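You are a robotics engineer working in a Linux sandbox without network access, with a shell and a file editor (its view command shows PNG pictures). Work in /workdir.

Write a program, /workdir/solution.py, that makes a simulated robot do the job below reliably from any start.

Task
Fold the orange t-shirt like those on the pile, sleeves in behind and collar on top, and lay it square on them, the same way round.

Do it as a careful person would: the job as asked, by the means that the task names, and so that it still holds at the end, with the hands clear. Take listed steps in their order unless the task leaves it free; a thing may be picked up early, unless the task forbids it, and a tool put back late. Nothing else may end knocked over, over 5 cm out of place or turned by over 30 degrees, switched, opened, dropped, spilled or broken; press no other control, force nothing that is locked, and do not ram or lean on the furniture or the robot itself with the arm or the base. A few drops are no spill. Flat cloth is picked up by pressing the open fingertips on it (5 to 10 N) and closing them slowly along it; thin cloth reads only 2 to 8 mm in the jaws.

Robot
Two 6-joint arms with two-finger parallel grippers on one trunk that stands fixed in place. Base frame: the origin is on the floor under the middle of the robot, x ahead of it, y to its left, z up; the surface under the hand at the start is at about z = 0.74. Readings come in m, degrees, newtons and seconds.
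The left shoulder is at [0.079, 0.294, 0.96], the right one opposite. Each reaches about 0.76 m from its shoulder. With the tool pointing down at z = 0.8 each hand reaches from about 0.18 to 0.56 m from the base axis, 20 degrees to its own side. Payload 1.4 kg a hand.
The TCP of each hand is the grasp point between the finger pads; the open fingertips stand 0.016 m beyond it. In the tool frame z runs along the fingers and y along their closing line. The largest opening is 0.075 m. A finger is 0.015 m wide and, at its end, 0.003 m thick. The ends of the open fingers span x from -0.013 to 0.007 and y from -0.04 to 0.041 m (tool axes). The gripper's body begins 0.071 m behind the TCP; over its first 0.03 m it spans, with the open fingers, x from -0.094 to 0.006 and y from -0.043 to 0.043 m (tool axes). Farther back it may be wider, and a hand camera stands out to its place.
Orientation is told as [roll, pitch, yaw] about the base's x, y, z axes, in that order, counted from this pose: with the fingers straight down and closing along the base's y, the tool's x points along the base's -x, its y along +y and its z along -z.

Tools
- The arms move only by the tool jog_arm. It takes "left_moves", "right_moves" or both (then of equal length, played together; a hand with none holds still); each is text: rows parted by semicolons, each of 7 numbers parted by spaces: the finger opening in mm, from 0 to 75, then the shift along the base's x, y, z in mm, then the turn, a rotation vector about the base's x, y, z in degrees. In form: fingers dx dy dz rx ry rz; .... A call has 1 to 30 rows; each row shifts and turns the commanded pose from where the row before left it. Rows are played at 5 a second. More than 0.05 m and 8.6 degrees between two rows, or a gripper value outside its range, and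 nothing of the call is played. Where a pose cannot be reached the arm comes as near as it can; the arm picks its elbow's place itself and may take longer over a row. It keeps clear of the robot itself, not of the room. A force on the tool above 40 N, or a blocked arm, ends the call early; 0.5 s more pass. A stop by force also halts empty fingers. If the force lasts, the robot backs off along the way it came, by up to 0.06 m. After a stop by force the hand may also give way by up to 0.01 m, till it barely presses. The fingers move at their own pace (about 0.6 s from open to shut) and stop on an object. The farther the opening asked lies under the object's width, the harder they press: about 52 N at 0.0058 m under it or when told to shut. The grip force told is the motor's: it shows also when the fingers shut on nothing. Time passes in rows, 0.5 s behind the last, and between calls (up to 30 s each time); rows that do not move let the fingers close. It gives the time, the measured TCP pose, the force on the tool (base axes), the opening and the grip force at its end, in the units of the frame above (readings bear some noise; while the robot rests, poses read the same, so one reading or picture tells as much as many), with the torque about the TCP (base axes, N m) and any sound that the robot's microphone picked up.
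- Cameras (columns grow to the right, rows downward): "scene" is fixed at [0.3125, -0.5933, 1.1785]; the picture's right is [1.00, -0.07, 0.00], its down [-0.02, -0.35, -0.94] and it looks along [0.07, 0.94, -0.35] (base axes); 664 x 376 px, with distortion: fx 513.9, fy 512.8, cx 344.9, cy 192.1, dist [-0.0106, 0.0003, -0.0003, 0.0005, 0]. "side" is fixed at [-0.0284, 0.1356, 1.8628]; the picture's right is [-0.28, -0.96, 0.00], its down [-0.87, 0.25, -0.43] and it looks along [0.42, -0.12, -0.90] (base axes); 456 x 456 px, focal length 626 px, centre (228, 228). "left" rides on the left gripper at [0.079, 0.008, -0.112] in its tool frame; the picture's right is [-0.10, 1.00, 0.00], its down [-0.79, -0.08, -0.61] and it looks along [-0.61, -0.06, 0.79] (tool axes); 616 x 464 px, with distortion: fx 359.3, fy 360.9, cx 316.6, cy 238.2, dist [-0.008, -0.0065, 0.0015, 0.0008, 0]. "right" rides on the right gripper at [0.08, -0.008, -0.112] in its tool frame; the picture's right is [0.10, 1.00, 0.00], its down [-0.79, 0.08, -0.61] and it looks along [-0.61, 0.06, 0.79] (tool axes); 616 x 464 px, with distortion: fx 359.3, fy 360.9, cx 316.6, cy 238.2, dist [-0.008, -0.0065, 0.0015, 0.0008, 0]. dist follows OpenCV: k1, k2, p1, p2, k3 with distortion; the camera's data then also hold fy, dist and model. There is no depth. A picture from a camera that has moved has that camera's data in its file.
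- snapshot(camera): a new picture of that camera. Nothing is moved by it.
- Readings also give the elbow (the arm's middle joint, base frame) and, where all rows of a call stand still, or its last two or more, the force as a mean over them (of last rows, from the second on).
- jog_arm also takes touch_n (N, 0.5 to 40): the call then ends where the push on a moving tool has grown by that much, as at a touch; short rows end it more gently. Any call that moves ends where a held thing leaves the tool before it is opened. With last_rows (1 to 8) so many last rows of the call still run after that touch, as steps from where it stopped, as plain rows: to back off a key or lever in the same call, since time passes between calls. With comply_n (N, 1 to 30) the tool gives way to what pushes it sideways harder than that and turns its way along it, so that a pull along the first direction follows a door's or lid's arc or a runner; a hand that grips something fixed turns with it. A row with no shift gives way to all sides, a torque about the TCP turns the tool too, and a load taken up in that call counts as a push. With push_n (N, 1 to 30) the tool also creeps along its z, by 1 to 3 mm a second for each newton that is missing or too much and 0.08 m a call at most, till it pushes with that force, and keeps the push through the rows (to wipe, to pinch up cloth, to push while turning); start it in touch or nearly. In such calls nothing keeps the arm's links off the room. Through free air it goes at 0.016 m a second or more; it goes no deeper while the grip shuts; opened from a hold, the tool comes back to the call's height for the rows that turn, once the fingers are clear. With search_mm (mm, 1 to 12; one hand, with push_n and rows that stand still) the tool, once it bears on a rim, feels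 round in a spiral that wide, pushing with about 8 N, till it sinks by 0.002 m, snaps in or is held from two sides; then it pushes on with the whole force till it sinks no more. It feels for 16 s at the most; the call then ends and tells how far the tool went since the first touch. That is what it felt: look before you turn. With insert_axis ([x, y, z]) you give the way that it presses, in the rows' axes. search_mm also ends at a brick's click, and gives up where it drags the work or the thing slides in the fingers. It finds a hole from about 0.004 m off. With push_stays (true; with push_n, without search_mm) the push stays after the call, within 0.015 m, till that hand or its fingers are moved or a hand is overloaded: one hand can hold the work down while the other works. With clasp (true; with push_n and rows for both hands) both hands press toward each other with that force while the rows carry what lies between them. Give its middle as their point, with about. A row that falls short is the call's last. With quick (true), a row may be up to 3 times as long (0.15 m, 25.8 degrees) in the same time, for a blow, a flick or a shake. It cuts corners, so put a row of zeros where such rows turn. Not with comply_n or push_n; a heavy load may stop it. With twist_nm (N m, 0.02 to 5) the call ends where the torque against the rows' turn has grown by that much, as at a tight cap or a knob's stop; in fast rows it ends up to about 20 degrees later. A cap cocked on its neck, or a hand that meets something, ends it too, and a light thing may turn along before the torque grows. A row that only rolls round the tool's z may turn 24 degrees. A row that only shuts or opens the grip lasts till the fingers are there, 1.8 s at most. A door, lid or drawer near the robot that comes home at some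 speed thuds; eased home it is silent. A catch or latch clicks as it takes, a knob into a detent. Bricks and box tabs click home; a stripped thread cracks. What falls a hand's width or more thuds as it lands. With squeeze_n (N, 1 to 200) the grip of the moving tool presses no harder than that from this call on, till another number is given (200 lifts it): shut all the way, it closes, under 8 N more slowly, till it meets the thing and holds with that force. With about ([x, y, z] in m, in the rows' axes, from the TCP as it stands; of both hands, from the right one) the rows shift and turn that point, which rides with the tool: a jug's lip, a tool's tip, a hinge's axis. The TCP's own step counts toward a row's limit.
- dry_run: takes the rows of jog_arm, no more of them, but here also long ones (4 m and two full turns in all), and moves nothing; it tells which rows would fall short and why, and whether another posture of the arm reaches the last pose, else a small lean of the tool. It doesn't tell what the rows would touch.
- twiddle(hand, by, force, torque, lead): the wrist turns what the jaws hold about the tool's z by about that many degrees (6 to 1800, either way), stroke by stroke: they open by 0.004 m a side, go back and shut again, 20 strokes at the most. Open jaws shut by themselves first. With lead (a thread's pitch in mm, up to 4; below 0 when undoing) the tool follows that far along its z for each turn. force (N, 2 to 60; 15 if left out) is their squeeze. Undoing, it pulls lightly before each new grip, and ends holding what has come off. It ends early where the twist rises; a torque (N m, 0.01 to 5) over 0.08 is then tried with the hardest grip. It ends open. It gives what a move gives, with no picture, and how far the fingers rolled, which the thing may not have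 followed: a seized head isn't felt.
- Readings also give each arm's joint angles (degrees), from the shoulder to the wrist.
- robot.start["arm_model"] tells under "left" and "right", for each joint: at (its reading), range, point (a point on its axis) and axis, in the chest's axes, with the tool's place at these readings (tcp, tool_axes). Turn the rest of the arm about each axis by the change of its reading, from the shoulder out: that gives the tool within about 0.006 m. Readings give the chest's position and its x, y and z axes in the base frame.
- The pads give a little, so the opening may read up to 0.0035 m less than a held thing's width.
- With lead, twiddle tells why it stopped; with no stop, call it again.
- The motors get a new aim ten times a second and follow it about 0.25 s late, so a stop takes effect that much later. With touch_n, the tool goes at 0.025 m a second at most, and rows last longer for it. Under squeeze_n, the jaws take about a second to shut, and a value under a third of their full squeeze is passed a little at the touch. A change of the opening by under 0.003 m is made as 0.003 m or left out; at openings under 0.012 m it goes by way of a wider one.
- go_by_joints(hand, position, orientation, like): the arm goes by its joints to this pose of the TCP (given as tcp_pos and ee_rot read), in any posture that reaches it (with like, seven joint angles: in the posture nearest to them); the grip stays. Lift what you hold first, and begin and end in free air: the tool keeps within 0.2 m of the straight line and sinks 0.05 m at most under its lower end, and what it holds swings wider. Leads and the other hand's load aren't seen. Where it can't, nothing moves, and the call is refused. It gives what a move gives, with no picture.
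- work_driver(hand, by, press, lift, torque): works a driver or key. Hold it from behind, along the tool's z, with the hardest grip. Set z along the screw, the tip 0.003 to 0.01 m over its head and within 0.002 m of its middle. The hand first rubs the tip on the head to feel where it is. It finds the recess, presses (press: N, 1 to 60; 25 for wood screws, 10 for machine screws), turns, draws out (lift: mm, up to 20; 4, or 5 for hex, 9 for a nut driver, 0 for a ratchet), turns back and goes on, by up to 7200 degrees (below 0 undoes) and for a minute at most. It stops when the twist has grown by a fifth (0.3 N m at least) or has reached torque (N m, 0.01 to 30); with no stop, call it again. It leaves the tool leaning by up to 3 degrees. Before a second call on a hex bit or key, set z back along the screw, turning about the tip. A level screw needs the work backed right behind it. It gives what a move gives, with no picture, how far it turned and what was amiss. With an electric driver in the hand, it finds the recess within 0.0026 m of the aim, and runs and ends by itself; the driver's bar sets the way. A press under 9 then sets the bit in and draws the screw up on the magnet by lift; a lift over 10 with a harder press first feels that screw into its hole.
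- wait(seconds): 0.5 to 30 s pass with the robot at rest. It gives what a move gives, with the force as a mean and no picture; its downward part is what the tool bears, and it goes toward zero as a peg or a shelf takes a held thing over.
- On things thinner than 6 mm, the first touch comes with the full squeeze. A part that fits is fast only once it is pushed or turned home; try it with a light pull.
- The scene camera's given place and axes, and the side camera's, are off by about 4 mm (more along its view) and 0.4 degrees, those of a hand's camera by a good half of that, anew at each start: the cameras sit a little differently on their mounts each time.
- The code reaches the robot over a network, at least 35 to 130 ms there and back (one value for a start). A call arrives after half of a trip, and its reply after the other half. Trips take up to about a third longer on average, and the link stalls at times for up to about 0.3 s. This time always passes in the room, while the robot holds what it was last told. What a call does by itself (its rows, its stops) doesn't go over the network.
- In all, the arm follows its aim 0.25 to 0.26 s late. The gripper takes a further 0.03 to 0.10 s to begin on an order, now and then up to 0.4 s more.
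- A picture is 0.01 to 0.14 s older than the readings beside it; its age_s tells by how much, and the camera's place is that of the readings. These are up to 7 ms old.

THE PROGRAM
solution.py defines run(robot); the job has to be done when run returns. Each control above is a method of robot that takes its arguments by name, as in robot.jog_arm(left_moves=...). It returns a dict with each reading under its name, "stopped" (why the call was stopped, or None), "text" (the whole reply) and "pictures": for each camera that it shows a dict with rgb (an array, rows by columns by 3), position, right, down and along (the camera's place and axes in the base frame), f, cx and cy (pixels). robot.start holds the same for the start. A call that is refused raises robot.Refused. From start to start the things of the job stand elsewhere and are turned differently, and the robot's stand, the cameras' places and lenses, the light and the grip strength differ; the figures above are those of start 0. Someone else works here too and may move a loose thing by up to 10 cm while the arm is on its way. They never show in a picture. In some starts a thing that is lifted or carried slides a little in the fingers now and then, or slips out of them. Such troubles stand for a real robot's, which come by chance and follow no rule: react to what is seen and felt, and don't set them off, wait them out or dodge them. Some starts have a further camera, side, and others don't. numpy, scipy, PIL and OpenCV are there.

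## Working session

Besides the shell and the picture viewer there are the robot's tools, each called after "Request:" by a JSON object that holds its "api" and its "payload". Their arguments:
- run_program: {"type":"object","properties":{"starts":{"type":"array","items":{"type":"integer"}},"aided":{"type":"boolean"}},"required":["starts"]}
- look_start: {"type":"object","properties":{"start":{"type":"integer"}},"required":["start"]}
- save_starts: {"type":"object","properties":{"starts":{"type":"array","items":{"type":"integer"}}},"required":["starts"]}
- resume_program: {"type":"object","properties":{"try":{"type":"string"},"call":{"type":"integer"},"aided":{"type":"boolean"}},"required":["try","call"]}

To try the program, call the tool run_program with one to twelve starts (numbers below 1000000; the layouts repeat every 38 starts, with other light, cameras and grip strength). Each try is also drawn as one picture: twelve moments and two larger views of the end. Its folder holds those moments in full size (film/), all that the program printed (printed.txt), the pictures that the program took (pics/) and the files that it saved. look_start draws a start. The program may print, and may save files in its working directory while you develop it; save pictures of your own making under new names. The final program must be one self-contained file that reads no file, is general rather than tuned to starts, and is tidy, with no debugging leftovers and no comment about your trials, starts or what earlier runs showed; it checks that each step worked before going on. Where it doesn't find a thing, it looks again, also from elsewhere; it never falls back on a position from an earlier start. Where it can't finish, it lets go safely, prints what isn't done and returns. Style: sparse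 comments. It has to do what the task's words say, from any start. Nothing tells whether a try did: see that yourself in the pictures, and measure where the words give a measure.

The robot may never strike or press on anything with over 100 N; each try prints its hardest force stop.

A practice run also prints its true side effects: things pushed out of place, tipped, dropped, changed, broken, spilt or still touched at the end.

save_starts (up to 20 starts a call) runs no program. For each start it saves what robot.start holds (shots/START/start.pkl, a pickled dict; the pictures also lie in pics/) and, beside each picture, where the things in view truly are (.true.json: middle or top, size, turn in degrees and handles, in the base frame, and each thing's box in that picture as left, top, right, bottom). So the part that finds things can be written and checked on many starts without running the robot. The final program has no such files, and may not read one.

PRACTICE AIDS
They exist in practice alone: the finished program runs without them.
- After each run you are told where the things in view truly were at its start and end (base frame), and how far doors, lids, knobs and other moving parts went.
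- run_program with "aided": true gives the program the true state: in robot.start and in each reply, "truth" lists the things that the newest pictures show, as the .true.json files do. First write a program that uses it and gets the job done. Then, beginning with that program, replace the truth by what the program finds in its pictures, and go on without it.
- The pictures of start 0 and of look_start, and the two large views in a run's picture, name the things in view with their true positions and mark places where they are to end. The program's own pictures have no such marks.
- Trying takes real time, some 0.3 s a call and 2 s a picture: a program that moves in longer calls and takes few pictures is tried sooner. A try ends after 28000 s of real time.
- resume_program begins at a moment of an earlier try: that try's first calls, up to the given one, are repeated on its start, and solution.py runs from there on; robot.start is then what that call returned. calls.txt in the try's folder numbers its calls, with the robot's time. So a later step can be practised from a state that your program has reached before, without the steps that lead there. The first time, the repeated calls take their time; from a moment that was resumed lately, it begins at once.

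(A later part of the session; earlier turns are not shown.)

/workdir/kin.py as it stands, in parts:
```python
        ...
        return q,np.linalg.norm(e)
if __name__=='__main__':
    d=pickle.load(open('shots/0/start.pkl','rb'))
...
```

View /workdir/tmp/p.png

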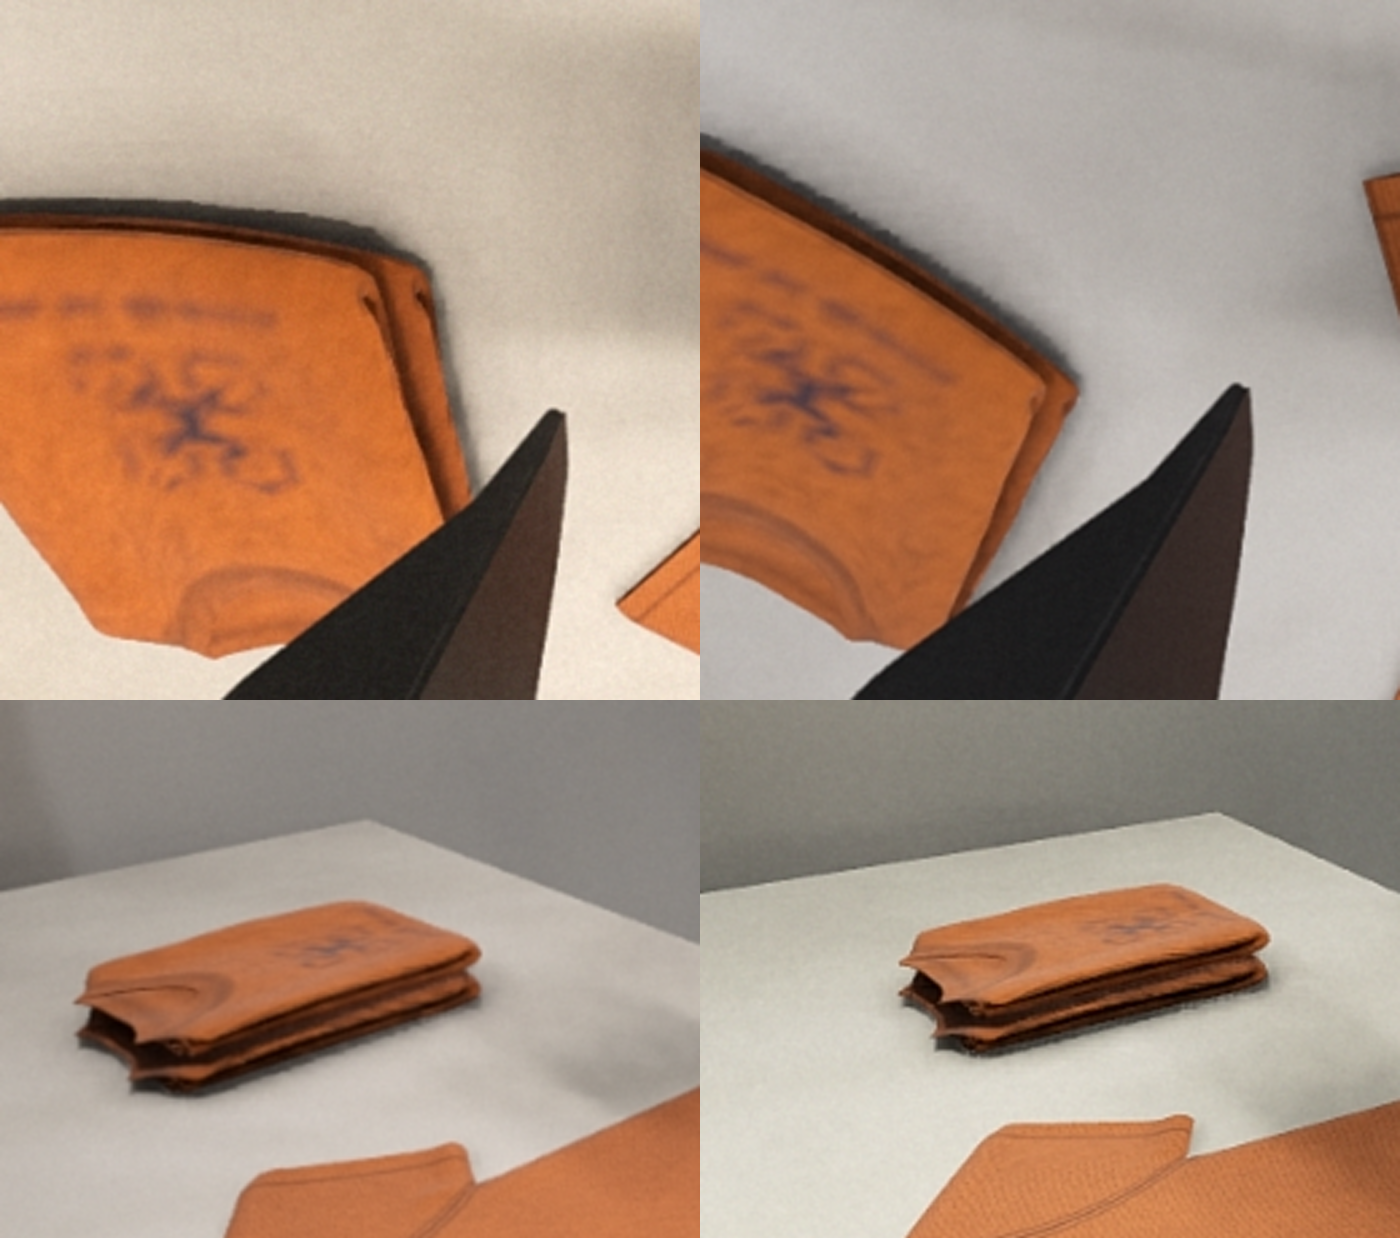

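```bash
cd /workdir; cat > base.py <<'E'
import numpy as np, time, pickle
from scipy.spatial.transform import Rotation as Rot
R0=np.diag([-1.,1,-1])
def eul(r): return Rot.from_euler('xyz',r,degrees=True).as_matrix()@R0
def ori(yaw=0,tilt=0,az=0):
    a=np.radians(az)
    return Rot.from_rotvec(np.radians(tilt)*np.array([np.sin(a),-np.cos(a),0])).as_matrix()@Rot.from_euler('z',yaw,degrees=True).as_matrix()@R0
class B:
    def __init__(s,robot):
        s.r=robot; s.last=robot.start; s.log=[]
        s.p={h:s.pos(h) for h in('left','right')}; s.R={h:s.rot(h) for h in('left','right')}
        s.g={h:(75. if s.last[h+'_width']>0.06 else 0. if s.last[h+'_width']<0.02 else s.last[h+'_width']*1000) for h in('left','right')}
    def pos(s,h): return np.array(s.last[h+'_tcp_pos'])
    def rot(s,h): return eul(s.last[h+'_ee_rot'])
    def sync(s,h): s.p[h]=s.pos(h); s.R[h]=s.rot(h)
    def show(s,tag,hs):
        l=s.last
        for h in hs:
            print(f"{tag} t={l['time_s']} {h} cmd {s.p[h].round(4)} got {l[h+'_tcp_pos']} rot {l[h+'_ee_rot']} F {l[h+'_contact_force']} w {l[h+'_width']} gf {l[h+'_gripper_force']} stop {l['stopped']} pics {list(l.get('pictures',{}))}")
    def play(s,paths,tag='',**kw):
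        n=max(len(v) for v in paths.values())
        for a in range(0,n,30):
            args={}
            for h,path in paths.items():
                rows=[]
                for i in range(a,min(n,a+30)):
                    p,R,g=path[min(i,len(path)-1)]
                    d=(p-s.p[h])*1000; w=Rot.from_matrix(R@s.R[h].T).as_rotvec(degrees=True)
                    rows.append(' '.join(f'{x:.3f}' for x in [g,*d,*w])); s.p[h]=np.array(p);s.R[h]=R;s.g[h]=g
                args[h+'_moves']='; '.join(rows)
            s.last=s.r.jog_arm(**args,**kw)
            s.show(tag,paths)
            if s.last['stopped']: break
        return s.last
    def go(s,tag='',step=0.03,n=None,hold=0,kw={},**T):
        tg={}
        m=1
        for h,t in T.items():
            p=s.p[h] if t[0] is None else np.array(t[0],float); R=s.R[h] if len(t)<2 or t[1] is None else t[1]; g=s.g[h] if len(t)<3 else t[2]
            w=Rot.from_matrix(R@s.R[h].T).as_rotvec()
            m=max(m,np.linalg.norm(p-s.p[h])/step,np.degrees(np.linalg.norm(w))/8); tg[h]=(p,w,g)
        n=n or int(np.ceil(m))
        paths={h:[(s.p[h]+(p-s.p[h])*u,Rot.from_rotvec(w*u).as_matrix()@s.R[h],s.g[h]+(g-s.g[h])*u) for u in list(np.arange(1,n+1)/n)+[1]*hold] for h,(p,w,g) in tg.items()}
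        return s.play(paths,tag,**kw)
    def snap(s,*cams):
        for c in cams:
            r=s.r.snapshot(camera=c); s.log.append(r)
        return r
E
cat > e1.py <<'E'
def run(robot):
    b=B(robot)
    t=[t for t in robot.start['truth'] if 'own_corners' in t][0]
    print(robot.start['truth'])
    c=np.array(t['own_corners']); u=np.array(t['neck'])-(c[0]+c[1])/2; u[2]=0;u/=np.linalg.norm(u); v=np.array([-u[1],u[0],0])
    yaw=np.degrees(np.arctan2(u[1],u[0]))
    p=c[0]+0.05*u+0.04*v
    b.go('above',right=([p[0],p[1],0.80],ori(yaw)),left=([0.3,0.4,0.95],ori(0)))
    print(b.last['text'])
    b.go('still',n=3,right=(None,))
    b.go('down',right=([p[0],p[1],0.775],))
    b.go('touch',step=0.004,right=([p[0],p[1],0.735],),kw=dict(touch_n=6))
    print(b.last['text'])
    b.sync('right')
    b.go('press',n=3,right=(None,),kw=dict(push_n=7))
    b.snap('right')
    b.go('close',n=10,hold=3,right=(None,None,0),kw=dict(push_n=7))
    print(b.last['text'])
    b.snap('right')
    b.sync('right')
    b.go('lift',step=0.015,right=(b.p['right']+[0,0,0.08],))
    r=b.snap('right','scene','side')
    print(r['truth'])
    b.go('lift',step=0.015,right=(b.p['right']+[0,0,0.1],))
    r=b.snap('right','scene','side')
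E
cat base.py e1.py > solution.py
```

```text
(no output)
```

Request:
{"api": "run_program", "payload": {"starts": [8], "aided": true}}

```text
start 8: the program ran to its end; ended at 23 s after 16 calls; force stops 0; side effects: crew tee is still touched; picture: runs/005_start8/film.png
truly, at the start (base frame, m): orange t-shirt middle [0.487, 0.027, 0.742], its own corners (two of the hem, then the upper outer ends) [[0.33, -0.211, 0.742], [0.211, 0.1, 0.742], [0.503, 0.303, 0.743], [0.684, -0.168, 0.743]], the middle of its top edge [0.676, 0.1, 0.742], 100% lying open; folded orange t-shirt middle [0.48, -0.455, 0.771], turned -118.0 degrees; folded orange t-shirt middle [0.489, -0.451, 0.75], turned -121.0 degrees
truly, at the end (base frame, m): orange t-shirt middle [0.46, -0.025, 0.771], its own corners (two of the hem, then the upper outer ends) [[0.332, -0.189, 0.896], [0.222, -0.041, 0.743], [0.458, 0.244, 0.743], [0.601, -0.215, 0.742]], the middle of its top edge [0.637, 0.047, 0.742], 80% lying open; folded orange t-shirt middle [0.48, -0.455, 0.771], turned -118.0 degrees; folded orange t-shirt middle [0.489, -0.451, 0.75], turned -121.0 degrees
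 104.5, 35.1, 89.4, 4.4]
right_elbow: [0.2309, -0.219, 1.1629]
right joints allow a turn about the tool's z of: [110.0, -120.0]
chest position: [0.0001, 0.0001, 0.96]
chest axes: [[1.0, 0.0, 0.0001], [0.0, 1.0, 0.0], [-0.0001, 0.0, 1.0]]
stopped in row 11 (right hand): the force on the tool changed by as much as was asked; the commanded pose now lies on the row's line, as far along as the tool got
press t=8.8 right cmd [ 0.365  -0.1508  0.7582] got [0.365, -0.1507, 0.7578] rot [0.6, -0.6, 20.8] F [-2.5, 0.0, 4.6] w 0.075 gf 0.1 stop None pics []
close t=18.4 right cmd [ 0.365  -0.1508  0.7582] got [0.3659, -0.1475, 0.757] rot [1.5, -1.0, 20.8] F [-3.8, -0.5, 9.5] w 0.0074 gf 8.0 stop None pics []
time_s: 18.4
left_tcp_pos: [0.295, 0.3975, 0.952]
left_ee_rot: [0.4, 0.5, 0.4]
left_contact_force: [0.0, -0.2, -0.1]
left_mean force: [-0.05, -0.14, -0.06]
left_ft_torque: [0.02, 0.02, 0.02]
left_width: 0.075
left_gripper_force: 0.0
left_joint angles: [-19.0, 5.9, 0.0, 104.9, 69.6, 90.6, -18.6]
left_elbow: [0.1041, 0.3148, 1.223]
right_tcp_pos: [0.3659, -0.1475, 0.757]
right_ee_rot: [1.5, -1.0, 20.8]
right_contact_force: [-3.8, -0.5, 9.5]
right_mean force: [-2.58, -0.79, 9.04]
right_ft_torque: [0.05, -0.03, 0.02]
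right_width: 0.0074
right_gripper_force: 8.0
right_joint angles: [25.2, 40.0, 0.0, 104.4, 34.6, 88.5, 4.4]
right_elbow: [0.232, -0.2191, 1.1622]
right joints allow a turn about the tool's z of: [110.0, -120.0]
chest position: [-0.0, 0.0001, 0.96]
chest axes: [[1.0, 0.0, 0.0001], [0.0, 1.0, 0.0], [-0.0001, 0.0, 1.0]]
lift t=20.3 right cmd [ 0.3659 -0.1475  0.837 ] got [0.3632, -0.1496, 0.8082] rot [1.1, -0.2, 20.9] F [0.0, -0.4, -2.4] w 0.0045 gf 56.8 stop None pics []
[{'name': 'orange t-shirt', 'centre': [0.479, 0.008, 0.749], 'corners': [[0.208, 0.05, 0.743], [0.331, -0.19, 0.796], [0.7, 0.042, 0.742], [0.471, 0.285, 0.744]], 'top_z': 0.815, 'own_corners': [[0.331, -0.19, 0.796], [0.208, 0.05, 0.743], [0.483, 0.283, 0.743], [0.666, -0.179, 0.742]], 'lies_open': 0.95, 'neck': [0.665, 0.087, 0.742]}, {'name': 'folded orange t-shirt', 'centre': [0.48, -0.455, 0.771], 'size': [0.189, 0.229, 0.021], 'yaw': -118.0, 'tilt': 0, 'foot_top_z': [0.761, 0.782]}, {'name': 'folded orange t-shirt', 'centre': [0.489, -0.451, 0.75], 'size': [0.189, 0.229, 0.021], 'yaw': -121.0, 'tilt': 0, 'foot_top_z': [0.738, 0.762]}]
lift t=22.5 right cmd [ 0.3659 -0.1475  0.937 ] got [0.3663, -0.1487, 0.9072] rot [1.1, 0.1, 20.8] F [0.8, 0.7, -2.9] w 0.0045 gf 56.7 stop None pics []
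```

```bash
cd /workdir/runs/005_start8; ls . film pics; cat calls.txt; head -60 printed.txt
```

```text
.:
calls.txt
film
film.png
pics
printed.txt
solution.py

film:
00_0s.png
01_0s.png
02_8s.png
03_8s.png
04_18s.png
05_18s.png
06_20s.png
07_20s.png
08_23s.png
09_23s.png
10_23s.png
11_23s.png

pics:
000_left.json
000_left.png
000_right.json
000_right.png
000_scene.json
000_scene.png
000_side.json
000_side.png
007_right.json
007_right.png
010_right.json
010_right.png
012_right.json
012_right.png
013_scene.json
013_scene.png
014_side.json
014_side.png
016_right.json
016_right.png
017_scene.json
017_scene.png
018_side.json
018_side.png
1 2.8 s jog_arm
2 4.0 s jog_arm
3 4.7 s jog_arm
4 7.6 s jog_arm
5 8.8 s jog_arm
6 8.8 s snapshot
7 18.4 s jog_arm
8 18.5 s snapshot
9 20.3 s jog_arm
10 20.3 s snapshot
11 20.4 s snapshot
12 20.5 s snapshot
13 22.5 s jog_arm
14 22.5 s snapshot
15 22.6 s snapshot
16 22.7 s snapshot
[{'name': 'orange t-shirt', 'centre': [0.487, 0.027, 0.742], 'corners': [[0.211, 0.1, 0.742], [0.33, -0.211, 0.742], [0.684, -0.168, 0.743], [0.503, 0.303, 0.743]], 'top_z': 0.751, 'own_corners': [[0.33, -0.211, 0.742], [0.211, 0.1, 0.742], [0.503, 0.303, 0.743], [0.684, -0.168, 0.743]], 'lies_open': 1.0, 'neck': [0.676, 0.1, 0.742]}, {'name': 'folded orange t-shirt', 'centre': [0.48, -0.455, 0.771], 'size': [0.189, 0.229, 0.021], 'yaw': -118.0, 'tilt': 0, 'foot_top_z': [0.761, 0.782]}, {'name': 'folded orange t-shirt', 'centre': [0.489, -0.451, 0.75], 'size': [0.189, 0.229, 0.021], 'yaw': -121.0, 'tilt': 0, 'foot_top_z': [0.738, 0.762]}]
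above t=2.8 right cmd [ 0.3624 -0.1557  0.8   ] got [0.3581, -0.1539, 0.8076] rot [0.4, 0.4, 20.0] F [-1.2, -0.1, 0.4] w 0.075 gf 0.1 stop None pics []
above t=2.8 left cmd [0.3  0.4  0.95] got [0.2943, 0.3955, 0.9512] rot [0.3, 0.7, 1.7] F [-4.0, -1.0, -0.8] w 0.075 gf 0.0 stop None pics []
time_s: 2.8
left_tcp_pos: [0.2943, 0.3955, 0.9512]
left_ee_rot: [0.3, 0.7, 1.7]
left_contact_force: [-4.0, -1.0, -0.8]
left_ft_torque: [-0.05, -0.02, 0.05]
left_width: 0.075
left_gripper_force: 0.0
left_joint angles: [-18.9, 5.8, 0.0, 105.1, 69.5, 90.5, -17.2]
left_elbow: [0.1041, 0.315, 1.2229]
right_tcp_pos: [0.3581, -0.1539, 0.8076]
right_ee_rot: [0.4, 0.4, 20.0]
right_contact_force: [-1.2, -0.1, 0.4]
right_ft_torque: [0.04, 0.07, -0.05]
right_width: 0.075
right_gripper_force: 0.1
right_joint angles: [25.1, 33.0, 0.0, 102.9, 44.5, 89.5, 5.2]
right_elbow: [0.2079, -0.2299, 1.182]
left joints allow a turn about the tool's z of: [100.0, -140.0]
right joints allow a turn about the tool's z of: [120.0, -120.0]
chest position: [0.0001, 0.0001, 0.96]
chest axes: [[1.0, 0.0, 0.0], [0.0, 1.0, 0.0], [0.0, 0.0, 1.0]]
still t=4.0 right cmd [ 0.3624 -0.1557  0.8   ] got [0.3616, -0.1535, 0.8068] rot [0.5, -0.4, 20.8] F [-1.2, 0.5, 1.6] w 0.075 gf 0.0 stop None pics []
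down t=4.7 right cmd [ 0.3624 -0.1557  0.775 ] got [0.3613, -0.1533, 0.783] rot [0.4, 0.2, 20.8] F [-0.4, 0.9, 0.0] w 0.075 gf 0.1 stop None pics []
touch t=7.6 right cmd [ 0.3624 -0.1557  0.735 ] got [0.365, -0.1508, 0.7582] rot [0.6, -0.6, 20.8] F [0.6, -0.3, 3.9] w 0.0749 gf 0.1 stop stopped in row 11 (right hand): the force on the tool changed by as much as was asked; the commanded pose now lies on the row's line, as far along as the tool got pics []
time_s: 7.6
left_tcp_pos: [0.2951, 0.3975, 0.952]
left_ee_rot: [0.4, 0.5, 0.4]
left_contact_force: [-0.4, -0.4, 0.0]
left_ft_torque: [0.01, -0.04, -0.01]
left_width: 0.075
left_gripper_force: 0.1
left_joint angles: [-19.0, 5.9, 0.0, 104.9, 69.6, 90.6, -18.6]
left_elbow: [0.1041, 0.3148, 1.223]
right_tcp_pos: [0.365, -0.1508, 0.7582]
right_ee_rot: [0.6, -0.6, 20.8]
right_contact_force: [0.6, -0.3, 3.9]
right_ft_torque: [0.18, 0.02, 0.0]
right_width: 0.0749
right_gripper_force: 0.1
right_joint angles: [25.2, 39.8, 0.0, 104.5, 35.1, 89.4, 4.4]
right_elbow: [0.2309, -0.219, 1.1629]
right joints allow a turn about the tool's z of: [110.0, -120.0]
chest position: [0.0001, 0.0001, 0.96]
chest axes: [[1.0, 0.0, 0.0001], [0.0, 1.0, 0.0], [-0.0001, 0.0, 1.0]]
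stopped in row 11 (right hand): the force on the tool changed by as much as was asked; the commanded pose now lies on the row's line, as far along as the tool got
press t=8.8 right cmd [ 0.365  -0.1508  0.7582] got [0.365, -0.1507, 0.7578] rot [0.6, -0.6, 20.8] F [-2.5, 0.0, 4.6] w 0.075 gf 0.1 stop None pics []
close t=18.4 right cmd [ 0.365  -0.1508  0.7582] got [0.3659, -0.1475, 0.757] rot [1.5, -1.0, 20.8] F [-3.8, -0.5, 9.5] w 0.0074 gf 8.0 stop None pics []
time_s: 18.4
left_tcp_pos: [0.295, 0.3975, 0.952]
left_ee_rot: [0.4, 0.5, 0.4]
left_contact_force: [0.0, -0.2, -0.1]
left_mean force: [-0.05, -0.14, -0.06]
left_ft_torque: [0.02, 0.02, 0.02]
left_width: 0.075
left_gripper_force: 0.0
left_joint angles: [-19.0, 5.9, 0.0, 104.9, 69.6, 90.6, -18.6]
left_elbow: [0.1041, 0.3148, 1.223]
```

View /workdir/runs/005_start8/film.png

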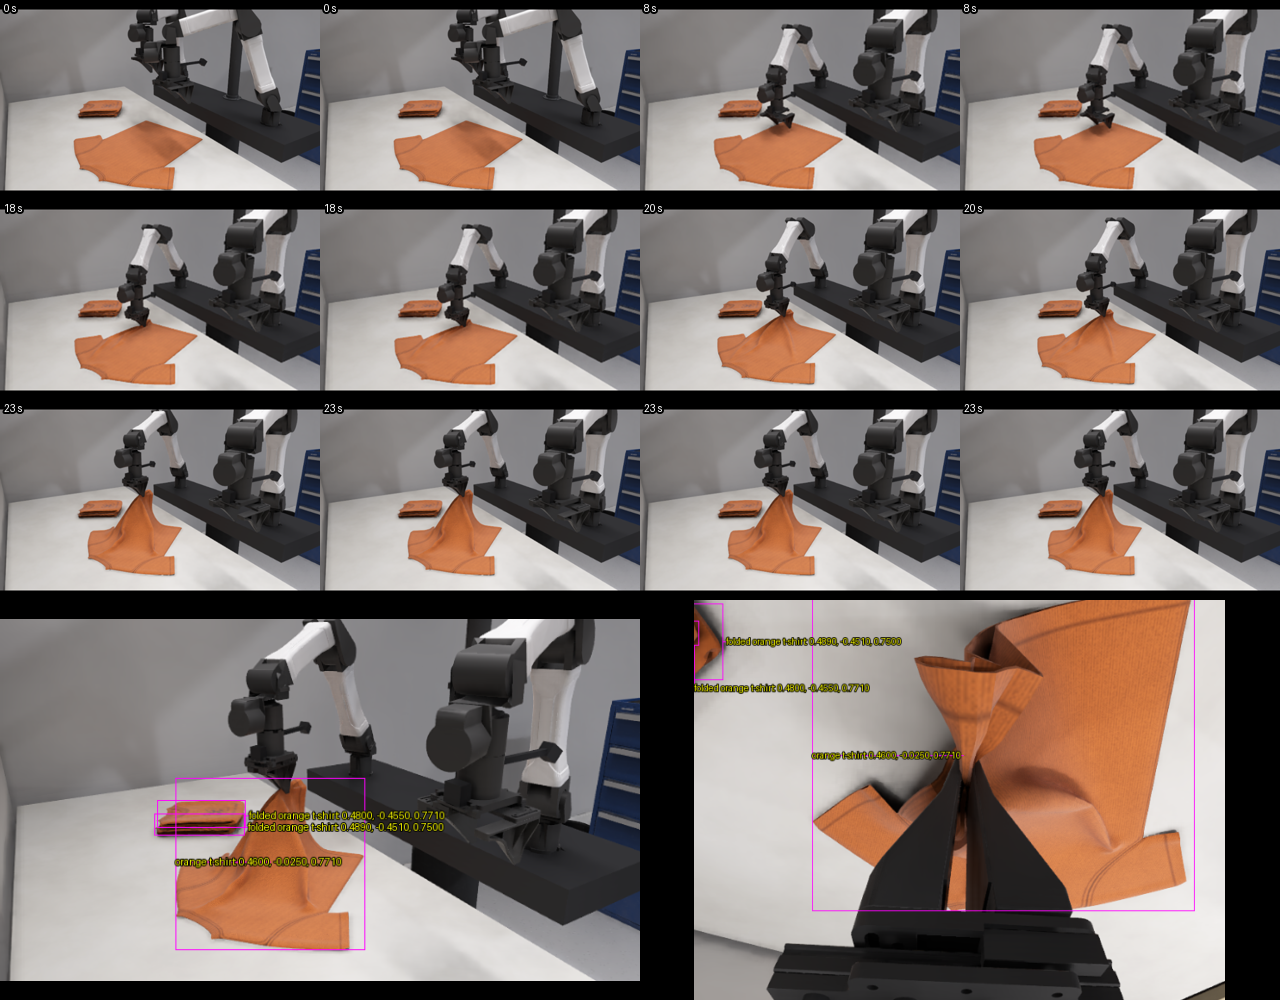

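```bash
cd /workdir; cat > sheet.py <<'E'
import sys,glob,cv2,numpy as np,os
def sheet(files,out,cols=4,w=480):
    ims=[]
    for f in files:
        im=cv2.imread(f); h=int(w*0.755); s=min(w/im.shape[1],h/im.shape[0])
        im=cv2.resize(im,None,fx=s,fy=s,interpolation=cv2.INTER_AREA if s<1 else cv2.INTER_CUBIC); c=np.zeros((h,w,3),np.uint8); c[:im.shape[0],:im.shape[1]]=im[:h,:w]
        cv2.putText(c,os.path.basename(f)[:-4],(4,16),0,0.5,(0,160,0),2); ims.append(c)
    while len(ims)%cols: ims.append(np.zeros_like(ims[0]))
    cv2.imwrite(out,np.vstack([np.hstack(ims[i:i+cols]) for i in range(0,len(ims),cols)]))
if __name__=='__main__':
    d=sys.argv[1]; d=glob.glob(f'runs/{d}*')[0]
    fs=sorted(glob.glob(d+'/pics/*.png')); fs=[f for f in fs if not os.path.basename(f).startswith('000')]
    a=sys.argv[2:]
    cols=int(a[0]) if a else 4; w=int(a[1]) if len(a)>1 else 400
    if len(a)>2: fs=eval('fs'+a[2]) if a[2][0]=='[' else [f for f in fs if eval(a[2],{'n':int(os.path.basename(f)[:3]),'c':os.path.basename(f)[4:-4]})]
    sheet(fs,'tmp/s.png',cols,w); print(len(fs))
E
python3 sheet.py 005 4 450
```

```text
8
```

View /workdir/tmp/s.png

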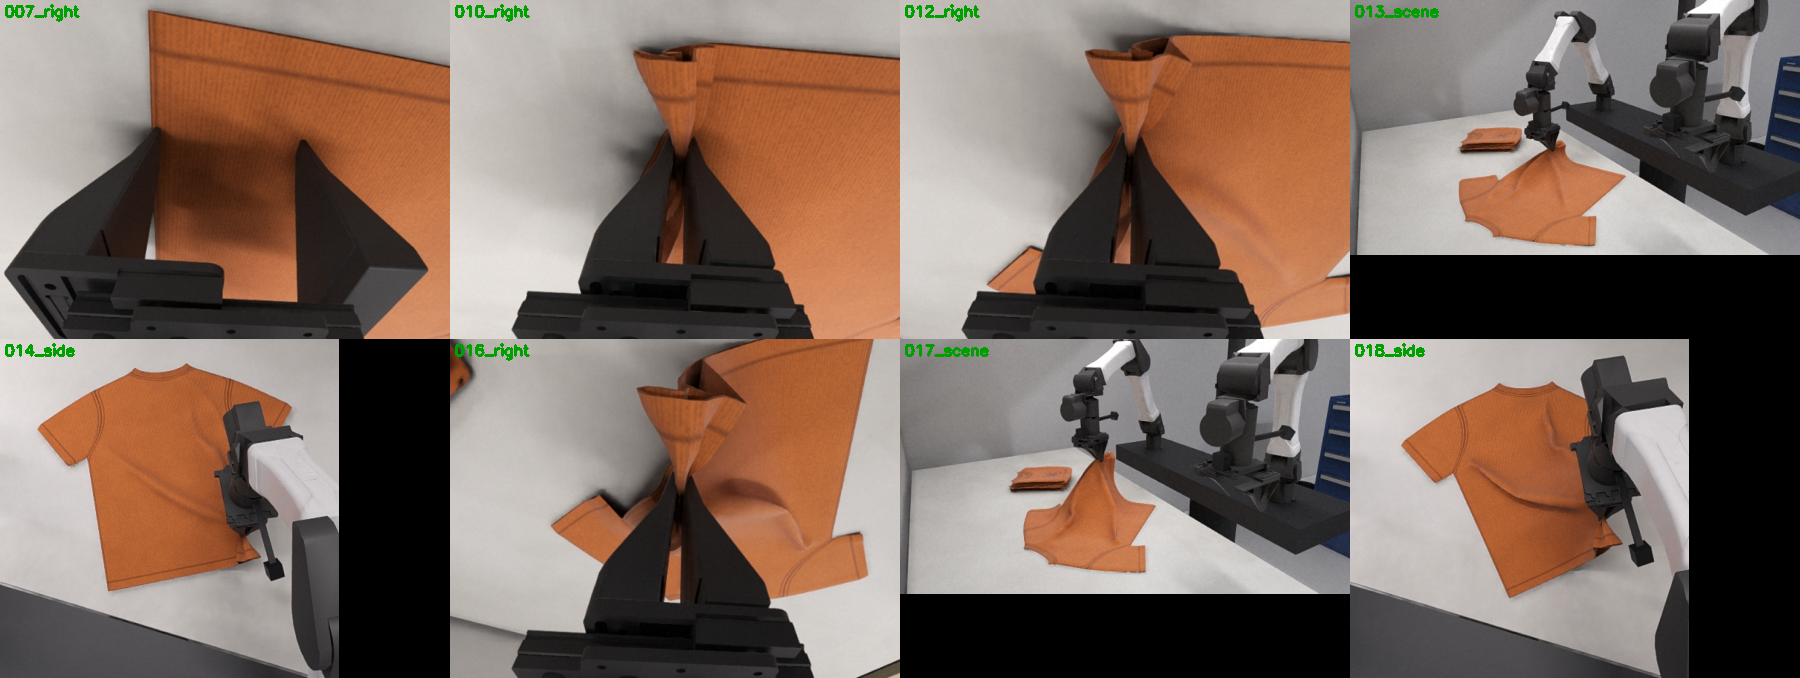

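```bash
cd /workdir; cat > vis0.py <<'E'
import pickle, json, glob, numpy as np, cv2
from scipy.spatial.transform import Rotation as Rot
def load(s):
    d=pickle.load(open(f'shots/{s}/start.pkl','rb')); th={}
    for f in glob.glob(f'shots/{s}/pics/*.true.json'):
        for t in json.load(open(f))['things']: th[(t['name'],tuple(t['centre']))]=t
    sh=[t for t in th.values() if 'own_corners' in t][0]; p=sorted([t for t in th.values() if 'size' in t],key=lambda t:-t['centre'][2])
    return d,sh,p
def proj(c,P):
    R=np.array([c['right'],c['down'],c['along']]); q=(P-np.array(c['position']))@R.T
    x=q[...,0]/q[...,2]; y=q[...,1]/q[...,2]
    if 'dist' in c:
        k1,k2,p1,p2,k3=c['dist']; r2=x*x+y*y; k=1+k1*r2+k2*r2*r2+k3*r2**3
        x,y=x*k+2*p1*x*y+p2*(r2+2*x*x),y*k+p1*(r2+2*y*y)+2*p2*x*y
    return np.stack([c['f']*x+c['cx'],c.get('fy',c['f'])*y+c['cy']],-1)
def frame(sh):
    c=np.array(sh['own_corners']); o=(c[0]+c[1])/2; u=np.array(sh['neck'])-o; u[2]=0; u/=np.linalg.norm(u); return o,u,np.array([-u[1],u[0],0])
if __name__=='__main__':
    U,V=np.meshgrid(np.arange(0.5,-0.05,-0.001),np.arange(0.33,-0.33,-0.001),indexing='ij')
    acc=[];ims=[]
    for s in range(38):
        d,sh,p=load(s); o,u,v=frame(sh)
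        P=o+U[...,None]*u+V[...,None]*v
        c=d['pictures']['side']; px=proj(c,P).astype(np.float32)
        im=cv2.remap(c['rgb'],px[...,0],px[...,1],cv2.INTER_LINEAR); acc.append(im)
        if s<3: print((np.array(sh['own_corners'])-o)@np.array([u,v]).T)
    acc=np.array(acc).astype(float); w=(acc[...,0]>90)*1.0
    m=(acc*w[...,None]).sum(0)/(w.sum(0)[...,None]+1e-6)
    m=np.ascontiguousarray(m.astype(np.uint8)[...,::-1]); m=cv2.resize(m,None,fx=1.6,fy=1.6)
    for a in np.arange(-0.3,0.31,0.05): x=int((0.33-a)*1600); cv2.line(m,(x,0),(x,2000),(90,60,0),1); cv2.putText(m,f'{a:.2f}',(x,12),0,0.4,(0,0,0))
    for a in np.arange(0,0.51,0.05): y=int((0.5-a)*1600); cv2.line(m,(0,y),(2000,y),(90,60,0),1); cv2.putText(m,f'{a:.2f}',(0,y),0,0.4,(0,0,0))
    cv2.imwrite('tmp/t.png',m)
E
python3 vis0.py
```

```text
[[ 0.00041694 -0.16658654]
 [-0.00041694  0.16658654]
 [ 0.34632599  0.25243724]
 [ 0.346081   -0.25168272]]
[[ 2.57754750e-04 -1.66544089e-01]
 [-2.57754750e-04  1.66544089e-01]
 [ 3.46861947e-01  2.52926451e-01]
 [ 3.46599590e-01 -2.52615764e-01]]
[[ 2.04408322e-04 -1.66574933e-01]
 [-2.04408322e-04  1.66574933e-01]
 [ 3.45417244e-01  2.52660202e-01]
 [ 3.45872124e-01 -2.52562316e-01]]
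```

View /workdir/tmp/t.png

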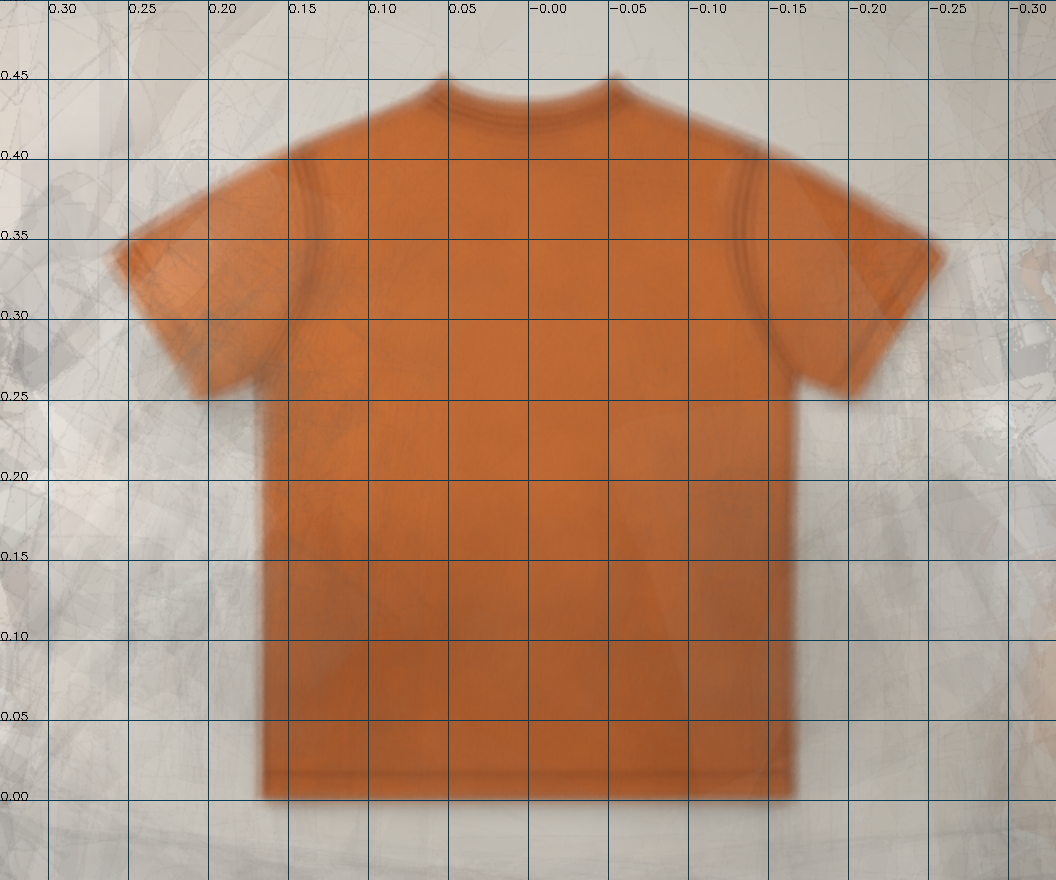

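```bash
cd /workdir; cat > vis1.py <<'E'
from vis0 import *
from scipy.optimize import least_squares
H=np.array([[0,0.1665],[0.265,0.168],[0.25,0.203],[0.34,0.260],[0.38,0.195],[0.405,0.142],[0.44,0.067],[0.453,0.053],[0.44,0.03]])
T=np.vstack([H,[[0.435,0]],(H*[1,-1])[::-1]])
def rays(c,px):
    K=np.array([[c['f'],0,c['cx']],[0,c.get('fy',c['f']),c['cy']],[0,0,1.]])
    n=cv2.undistortPoints(np.asarray(px,float).reshape(-1,1,2),K,np.array(c.get('dist',[0.]*5),float)).reshape(-1,2)
    return np.c_[n,np.ones(len(n))]@np.array([c['right'],c['down'],c['along']])
def orange(rgb):
    f=cv2.GaussianBlur(rgb,(0,0),0.8).astype(float); r,g,b=f[...,0],f[...,1],f[...,2]
    return ((r-b)/(r+10)>0.4)&(r>70)&(r>g*1.2)
def edge(rgb):
    m=cv2.morphologyEx(orange(rgb).astype(np.uint8),cv2.MORPH_OPEN,np.ones((3,3)))
    dark=cv2.morphologyEx(((rgb.max(2)<85)&(m==0)).astype(np.uint8),cv2.MORPH_OPEN,np.ones((5,5))); dark=cv2.dilate(dark,np.ones((11,11)))
    cs,_=cv2.findContours(m,cv2.RETR_EXTERNAL,cv2.CHAIN_APPROX_NONE)
    p=np.vstack([c[:,0] for c in cs if len(c)>40]); h,w=m.shape
    ok=(p[:,0]>2)&(p[:,1]>2)&(p[:,0]<w-3)&(p[:,1]<h-3)&(dark[p[:,1],p[:,0]]==0)
    return p[ok]
def pd(P,T):
    A=T;D=np.roll(T,-1,0)-T
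    t=np.clip(((P[:,None]-A)*D).sum(2)/(D*D).sum(1),0,1); e=P[:,None]-A-t[...,None]*D
    d=np.linalg.norm(e,axis=2); i=d.argmin(1); k=np.arange(len(P))
    return d[k,i]*np.sign(e[k,i,0]*D[i,1]-e[k,i,1]*D[i,0])
if __name__=='__main__':
  for h in('left','right'):
    out=[]
    for s in range(0,38,2):
        d,sh,p=load(s); o,u,v=frame(sh); c=d['pictures'][h]
        r=rays(c,edge(c['rgb'])[::3])
        def uv(x,r):
            rr=Rot.from_rotvec(x[:3]).apply(r); C=c['position']+x[3:]
            P=C+rr*((0.743-C[2])/rr[:,2])[:,None]; return (P-o)@np.array([u,v]).T
        x=np.zeros(6)
        for g in(0.06,0.02,0.008):
            q=r[np.abs(pd(uv(x,r),T))<g]
            x=least_squares(lambda x:np.r_[pd(uv(x,q),T)/0.002,x[3:]/0.01,x[:3]/0.1],x,loss='soft_l1').x
        print(h,s,np.degrees(x[:3]).round(1),(x[3:]*1000).round(0),len(q),np.round(np.std(pd(uv(x,q),T))*1000,1),d[h+'_joint angles'])
        out.append(np.r_[np.degrees(x[:3]),x[3:]*1000])
    print(np.mean(out,0).round(1),np.std(out,0).round(1))
E
python3 vis1.py
```

```text
left 0 [-1.5  0.7 -1.9] [-1. 11.  1.] 317 0.9 [18.4, 16.8, 0.0, 91.7, 71.2, 90.0, 18.1]
left 2 [-0.5 -2.2 -0. ] [-9.  1. -3.] 248 1.0 [44.8, 18.2, 0.0, 79.0, 82.5, 89.5, 44.3]
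left 4 [ 0.8  4.3 -7.4] [10. 18. 15.] 250 0.6 [33.2, 19.1, 0.0, 88.5, 72.0, 89.3, 32.7]
left 6 [ 1.6 -0.4 -4.2] [-2. 12.  2.] 241 1.0 [43.0, 14.7, 0.0, 85.7, 79.1, 90.5, 42.5]
left 8 [1.3 2.2 1.6] [2. 3. 6.] 263 1.0 [33.7, 20.0, 0.0, 87.3, 72.3, 89.5, 33.0]
left 10 [-0.   0.6 -0.6] [-2.  3.  5.] 410 1.3 [36.0, 23.7, 0.0, 81.8, 73.8, 89.3, 35.3]
left 12 [-3.6 -0.7 -1.7] [-7.  8.  2.] 324 1.1 [31.8, 16.6, 0.0, 91.9, 71.2, 89.3, 31.2]
left 14 [2.3 3.6 0.2] [11.  6. 10.] 326 1.3 [45.1, 18.5, 0.0, 89.1, 71.9, 90.6, 44.4]
left 16 [ 0.2 -0.9 -2.2] [-1.  2.  4.] 270 1.4 [18.1, 15.8, 0.0, 93.0, 70.9, 90.0, 17.5]
left 18 [2.4 0.5 1.1] [-3. -4.  7.] 336 1.7 [35.0, 22.1, 0.0, 84.2, 73.2, 89.4, 34.3]
left 20 [ 0.8  2.1 -0.9] [8. 6. 6.] 363 1.3 [46.0, 20.2, 0.0, 86.8, 72.5, 90.4, 45.4]
left 22 [0.1 0.1 1.7] [-2. -0.  6.] 384 1.1 [34.7, 21.7, 0.0, 85.0, 73.0, 89.4, 34.1]
left 24 [ 2.  -2.1 -1. ] [-6.  2. -5.] 309 1.3 [35.6, 23.2, 0.0, 82.7, 73.7, 89.6, 34.9]
left 26 [-3.5 -2.5  1.6] [-11.  -3.  -4.] 313 1.0 [43.9, 16.6, 0.0, 80.2, 83.0, 90.5, 43.2]
left 28 [ 2.2  0.9 -1.6] [3. 6. 0.] 288 0.9 [45.4, 18.8, 0.0, 83.6, 76.9, 89.3, 44.7]
left 30 [ 0.  -3.8  1.1] [-9. -1. -5.] 269 1.3 [30.8, 15.2, 0.0, 93.9, 70.7, 89.3, 30.2]
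left 32 [3.9 1.7 4.7] [18. -2. -8.] 173 0.8 [36.0, 24.5, 0.0, 81.0, 74.1, 89.6, 35.5]
left 34 [-0.5 -1.7 -1.9] [-3.  2.  1.] 235 1.0 [43.9, 16.2, 0.0, 84.2, 79.0, 89.4, 43.4]
left 36 [1.3 2.6 0.9] [ 9.  6. -1.] 392 1.2 [41.8, 11.8, 0.0, 88.2, 79.5, 89.5, 41.1]
[ 0.5  0.3 -0.5  0.2  3.9  2.1] [1.9 2.1 2.5 7.6 5.4 5.6]
right 0 [ 3.7 -2.6 -2.4] [-8.  4.  1.] 334 1.3 [30.2, 14.3, 0.0, 83.3, 82.2, 89.3, 29.6]
right 2 [ 0.9  4.8 -2.6] [ 8. -4. 15.] 295 1.1 [16.4, 13.6, 0.0, 95.7, 70.4, 89.2, 16.0]
right 4 [-2.   1.1 -6.2] [1. 8. 7.] 329 1.3 [30.4, 14.2, 0.0, 95.0, 70.6, 90.5, 29.9]
right 6 [0.3 1.2 1.2] [-3. -1. 13.] 331 1.0 [14.4, 11.2, 0.0, 98.8, 69.8, 89.4, 14.2]
right 8 [-0.8 -0.5  3.6] [ 5. -4.  1.] 343 1.0 [26.1, 7.2, 0.0, 92.3, 80.3, 89.4, 25.7]
right 10 [ 1.4 -5.3 -3.2] [-15.  10.  -8.] 319 1.3 [25.3, 6.0, 0.0, 95.9, 77.9, 89.5, 25.1]
right 12 [-1.6 -1.1  0.3] [-0.  3.  7.] 186 1.0 [13.1, 9.1, 0.0, 96.2, 74.5, 89.3, 13.0]
right 14 [ 1.1 -0.5  1.2] [-0. -5.  1.] 201 1.3 [0.5, 15.3, 0.0, 93.7, 70.8, 89.4, 0.0]
right 16 [ 3.  -2.6  2.4] [-4. -4. -7.] 215 1.9 [31.1, 15.4, 0.0, 93.6, 70.9, 90.5, 30.4]
right 18 [ 1.  -2.  -3.7] [-5.  5. -1.] 352 1.3 [15.3, 12.3, 0.0, 97.5, 70.0, 89.4, 15.0]
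right 20 [ 0.7 -1.5 -1.4] [-2. -1. -4.] 206 1.7 [0.4, 12.3, 0.0, 97.4, 70.1, 89.4, -0.3]
right 22 [-0.3  1.3 -0.8] [ 3.  0. 11.] 273 1.4 [12.0, 7.7, 0.0, 92.9, 79.3, 89.3, 11.7]
right 24 [-1.7  1.1  3.3] [ 2. -6.  5.] 335 1.2 [14.9, 11.7, 0.0, 98.1, 69.8, 89.4, 14.6]
right 26 [ 0.7  4.  -0.3] [ 8. -4. 11.] 347 1.3 [13.6, 9.8, 0.0, 91.0, 78.8, 89.5, 13.4]
right 28 [-0.4  0.   1.5] [ 5. -4.  1.] 305 1.3 [12.0, 8.3, 0.0, 85.9, 85.6, 89.9, 11.7]
right 30 [ 2.9 -5.  -0.1] [-12.   4.  -4.] 208 1.2 [20.5, 19.6, 0.0, 88.1, 73.3, 89.5, 20.2]
right 32 [ 1.5 -2.8 -2.2] [ 2. -3. -5.] 210 1.8 [-1.2, 8.3, 0.0, 89.0, 82.5, 89.3, -2.2]
right 34 [-0.2  0.4 -1.8] [ 4. -1. -1.] 354 1.3 [26.0, 6.9, 0.0, 96.2, 76.8, 89.4, 25.7]
right 36 [0.3 2.6 1.6] [  8. -10.  -2.] 182 1.3 [21.4, 20.8, 0.0, 86.2, 72.7, 89.2, 20.9]
[ 0.6 -0.4 -0.5 -0.1 -0.7  2.1] [1.5 2.6 2.5 6.3 5.  6.7]
```

```bash
cd /workdir; cat > vis2.py <<'E'
from vis0 import *
X,Y=np.meshgrid(np.arange(1.0,0.05,-0.004),np.arange(0.7,-0.8,-0.004),indexing='ij')
P=np.stack([X,Y,X*0+0.74],-1)
ims=[]
for s in [0,1,3,6,7,8,9,13,14,16,17,20,27,33,36,37]:
    d,sh,p=load(s); out=np.zeros(X.shape+(3,),np.uint8)
    for cn in('scene','side'):
        c=d['pictures'][cn]; px=proj(c,P).astype(np.float32)
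        im=cv2.remap(c['rgb'],px[...,0],px[...,1],cv2.INTER_LINEAR); im[(P-c['position'])@c['along']<0.05]=0
        ok=im.max(2)>out.max(2)*0.7; out[ok]=im[ok]
    out=np.ascontiguousarray(out[...,::-1])
    for a in np.arange(0.1,1,0.1): y=int((1-a)/0.004); cv2.line(out,(0,y),(2000,y),(200,100,0) if abs(a-0.2)>0.01 else (0,0,255),1)
    cv2.line(out,(175,0),(175,500),(200,100,0),1); cv2.putText(out,str(s),(4,20),0,0.7,(0,255,0),2)
    ims.append(out)
cv2.imwrite('tmp/t.png',np.vstack([np.hstack(ims[i:i+4]) for i in range(0,16,4)]))
E
python3 vis2.py
```

```text
(no output)
```

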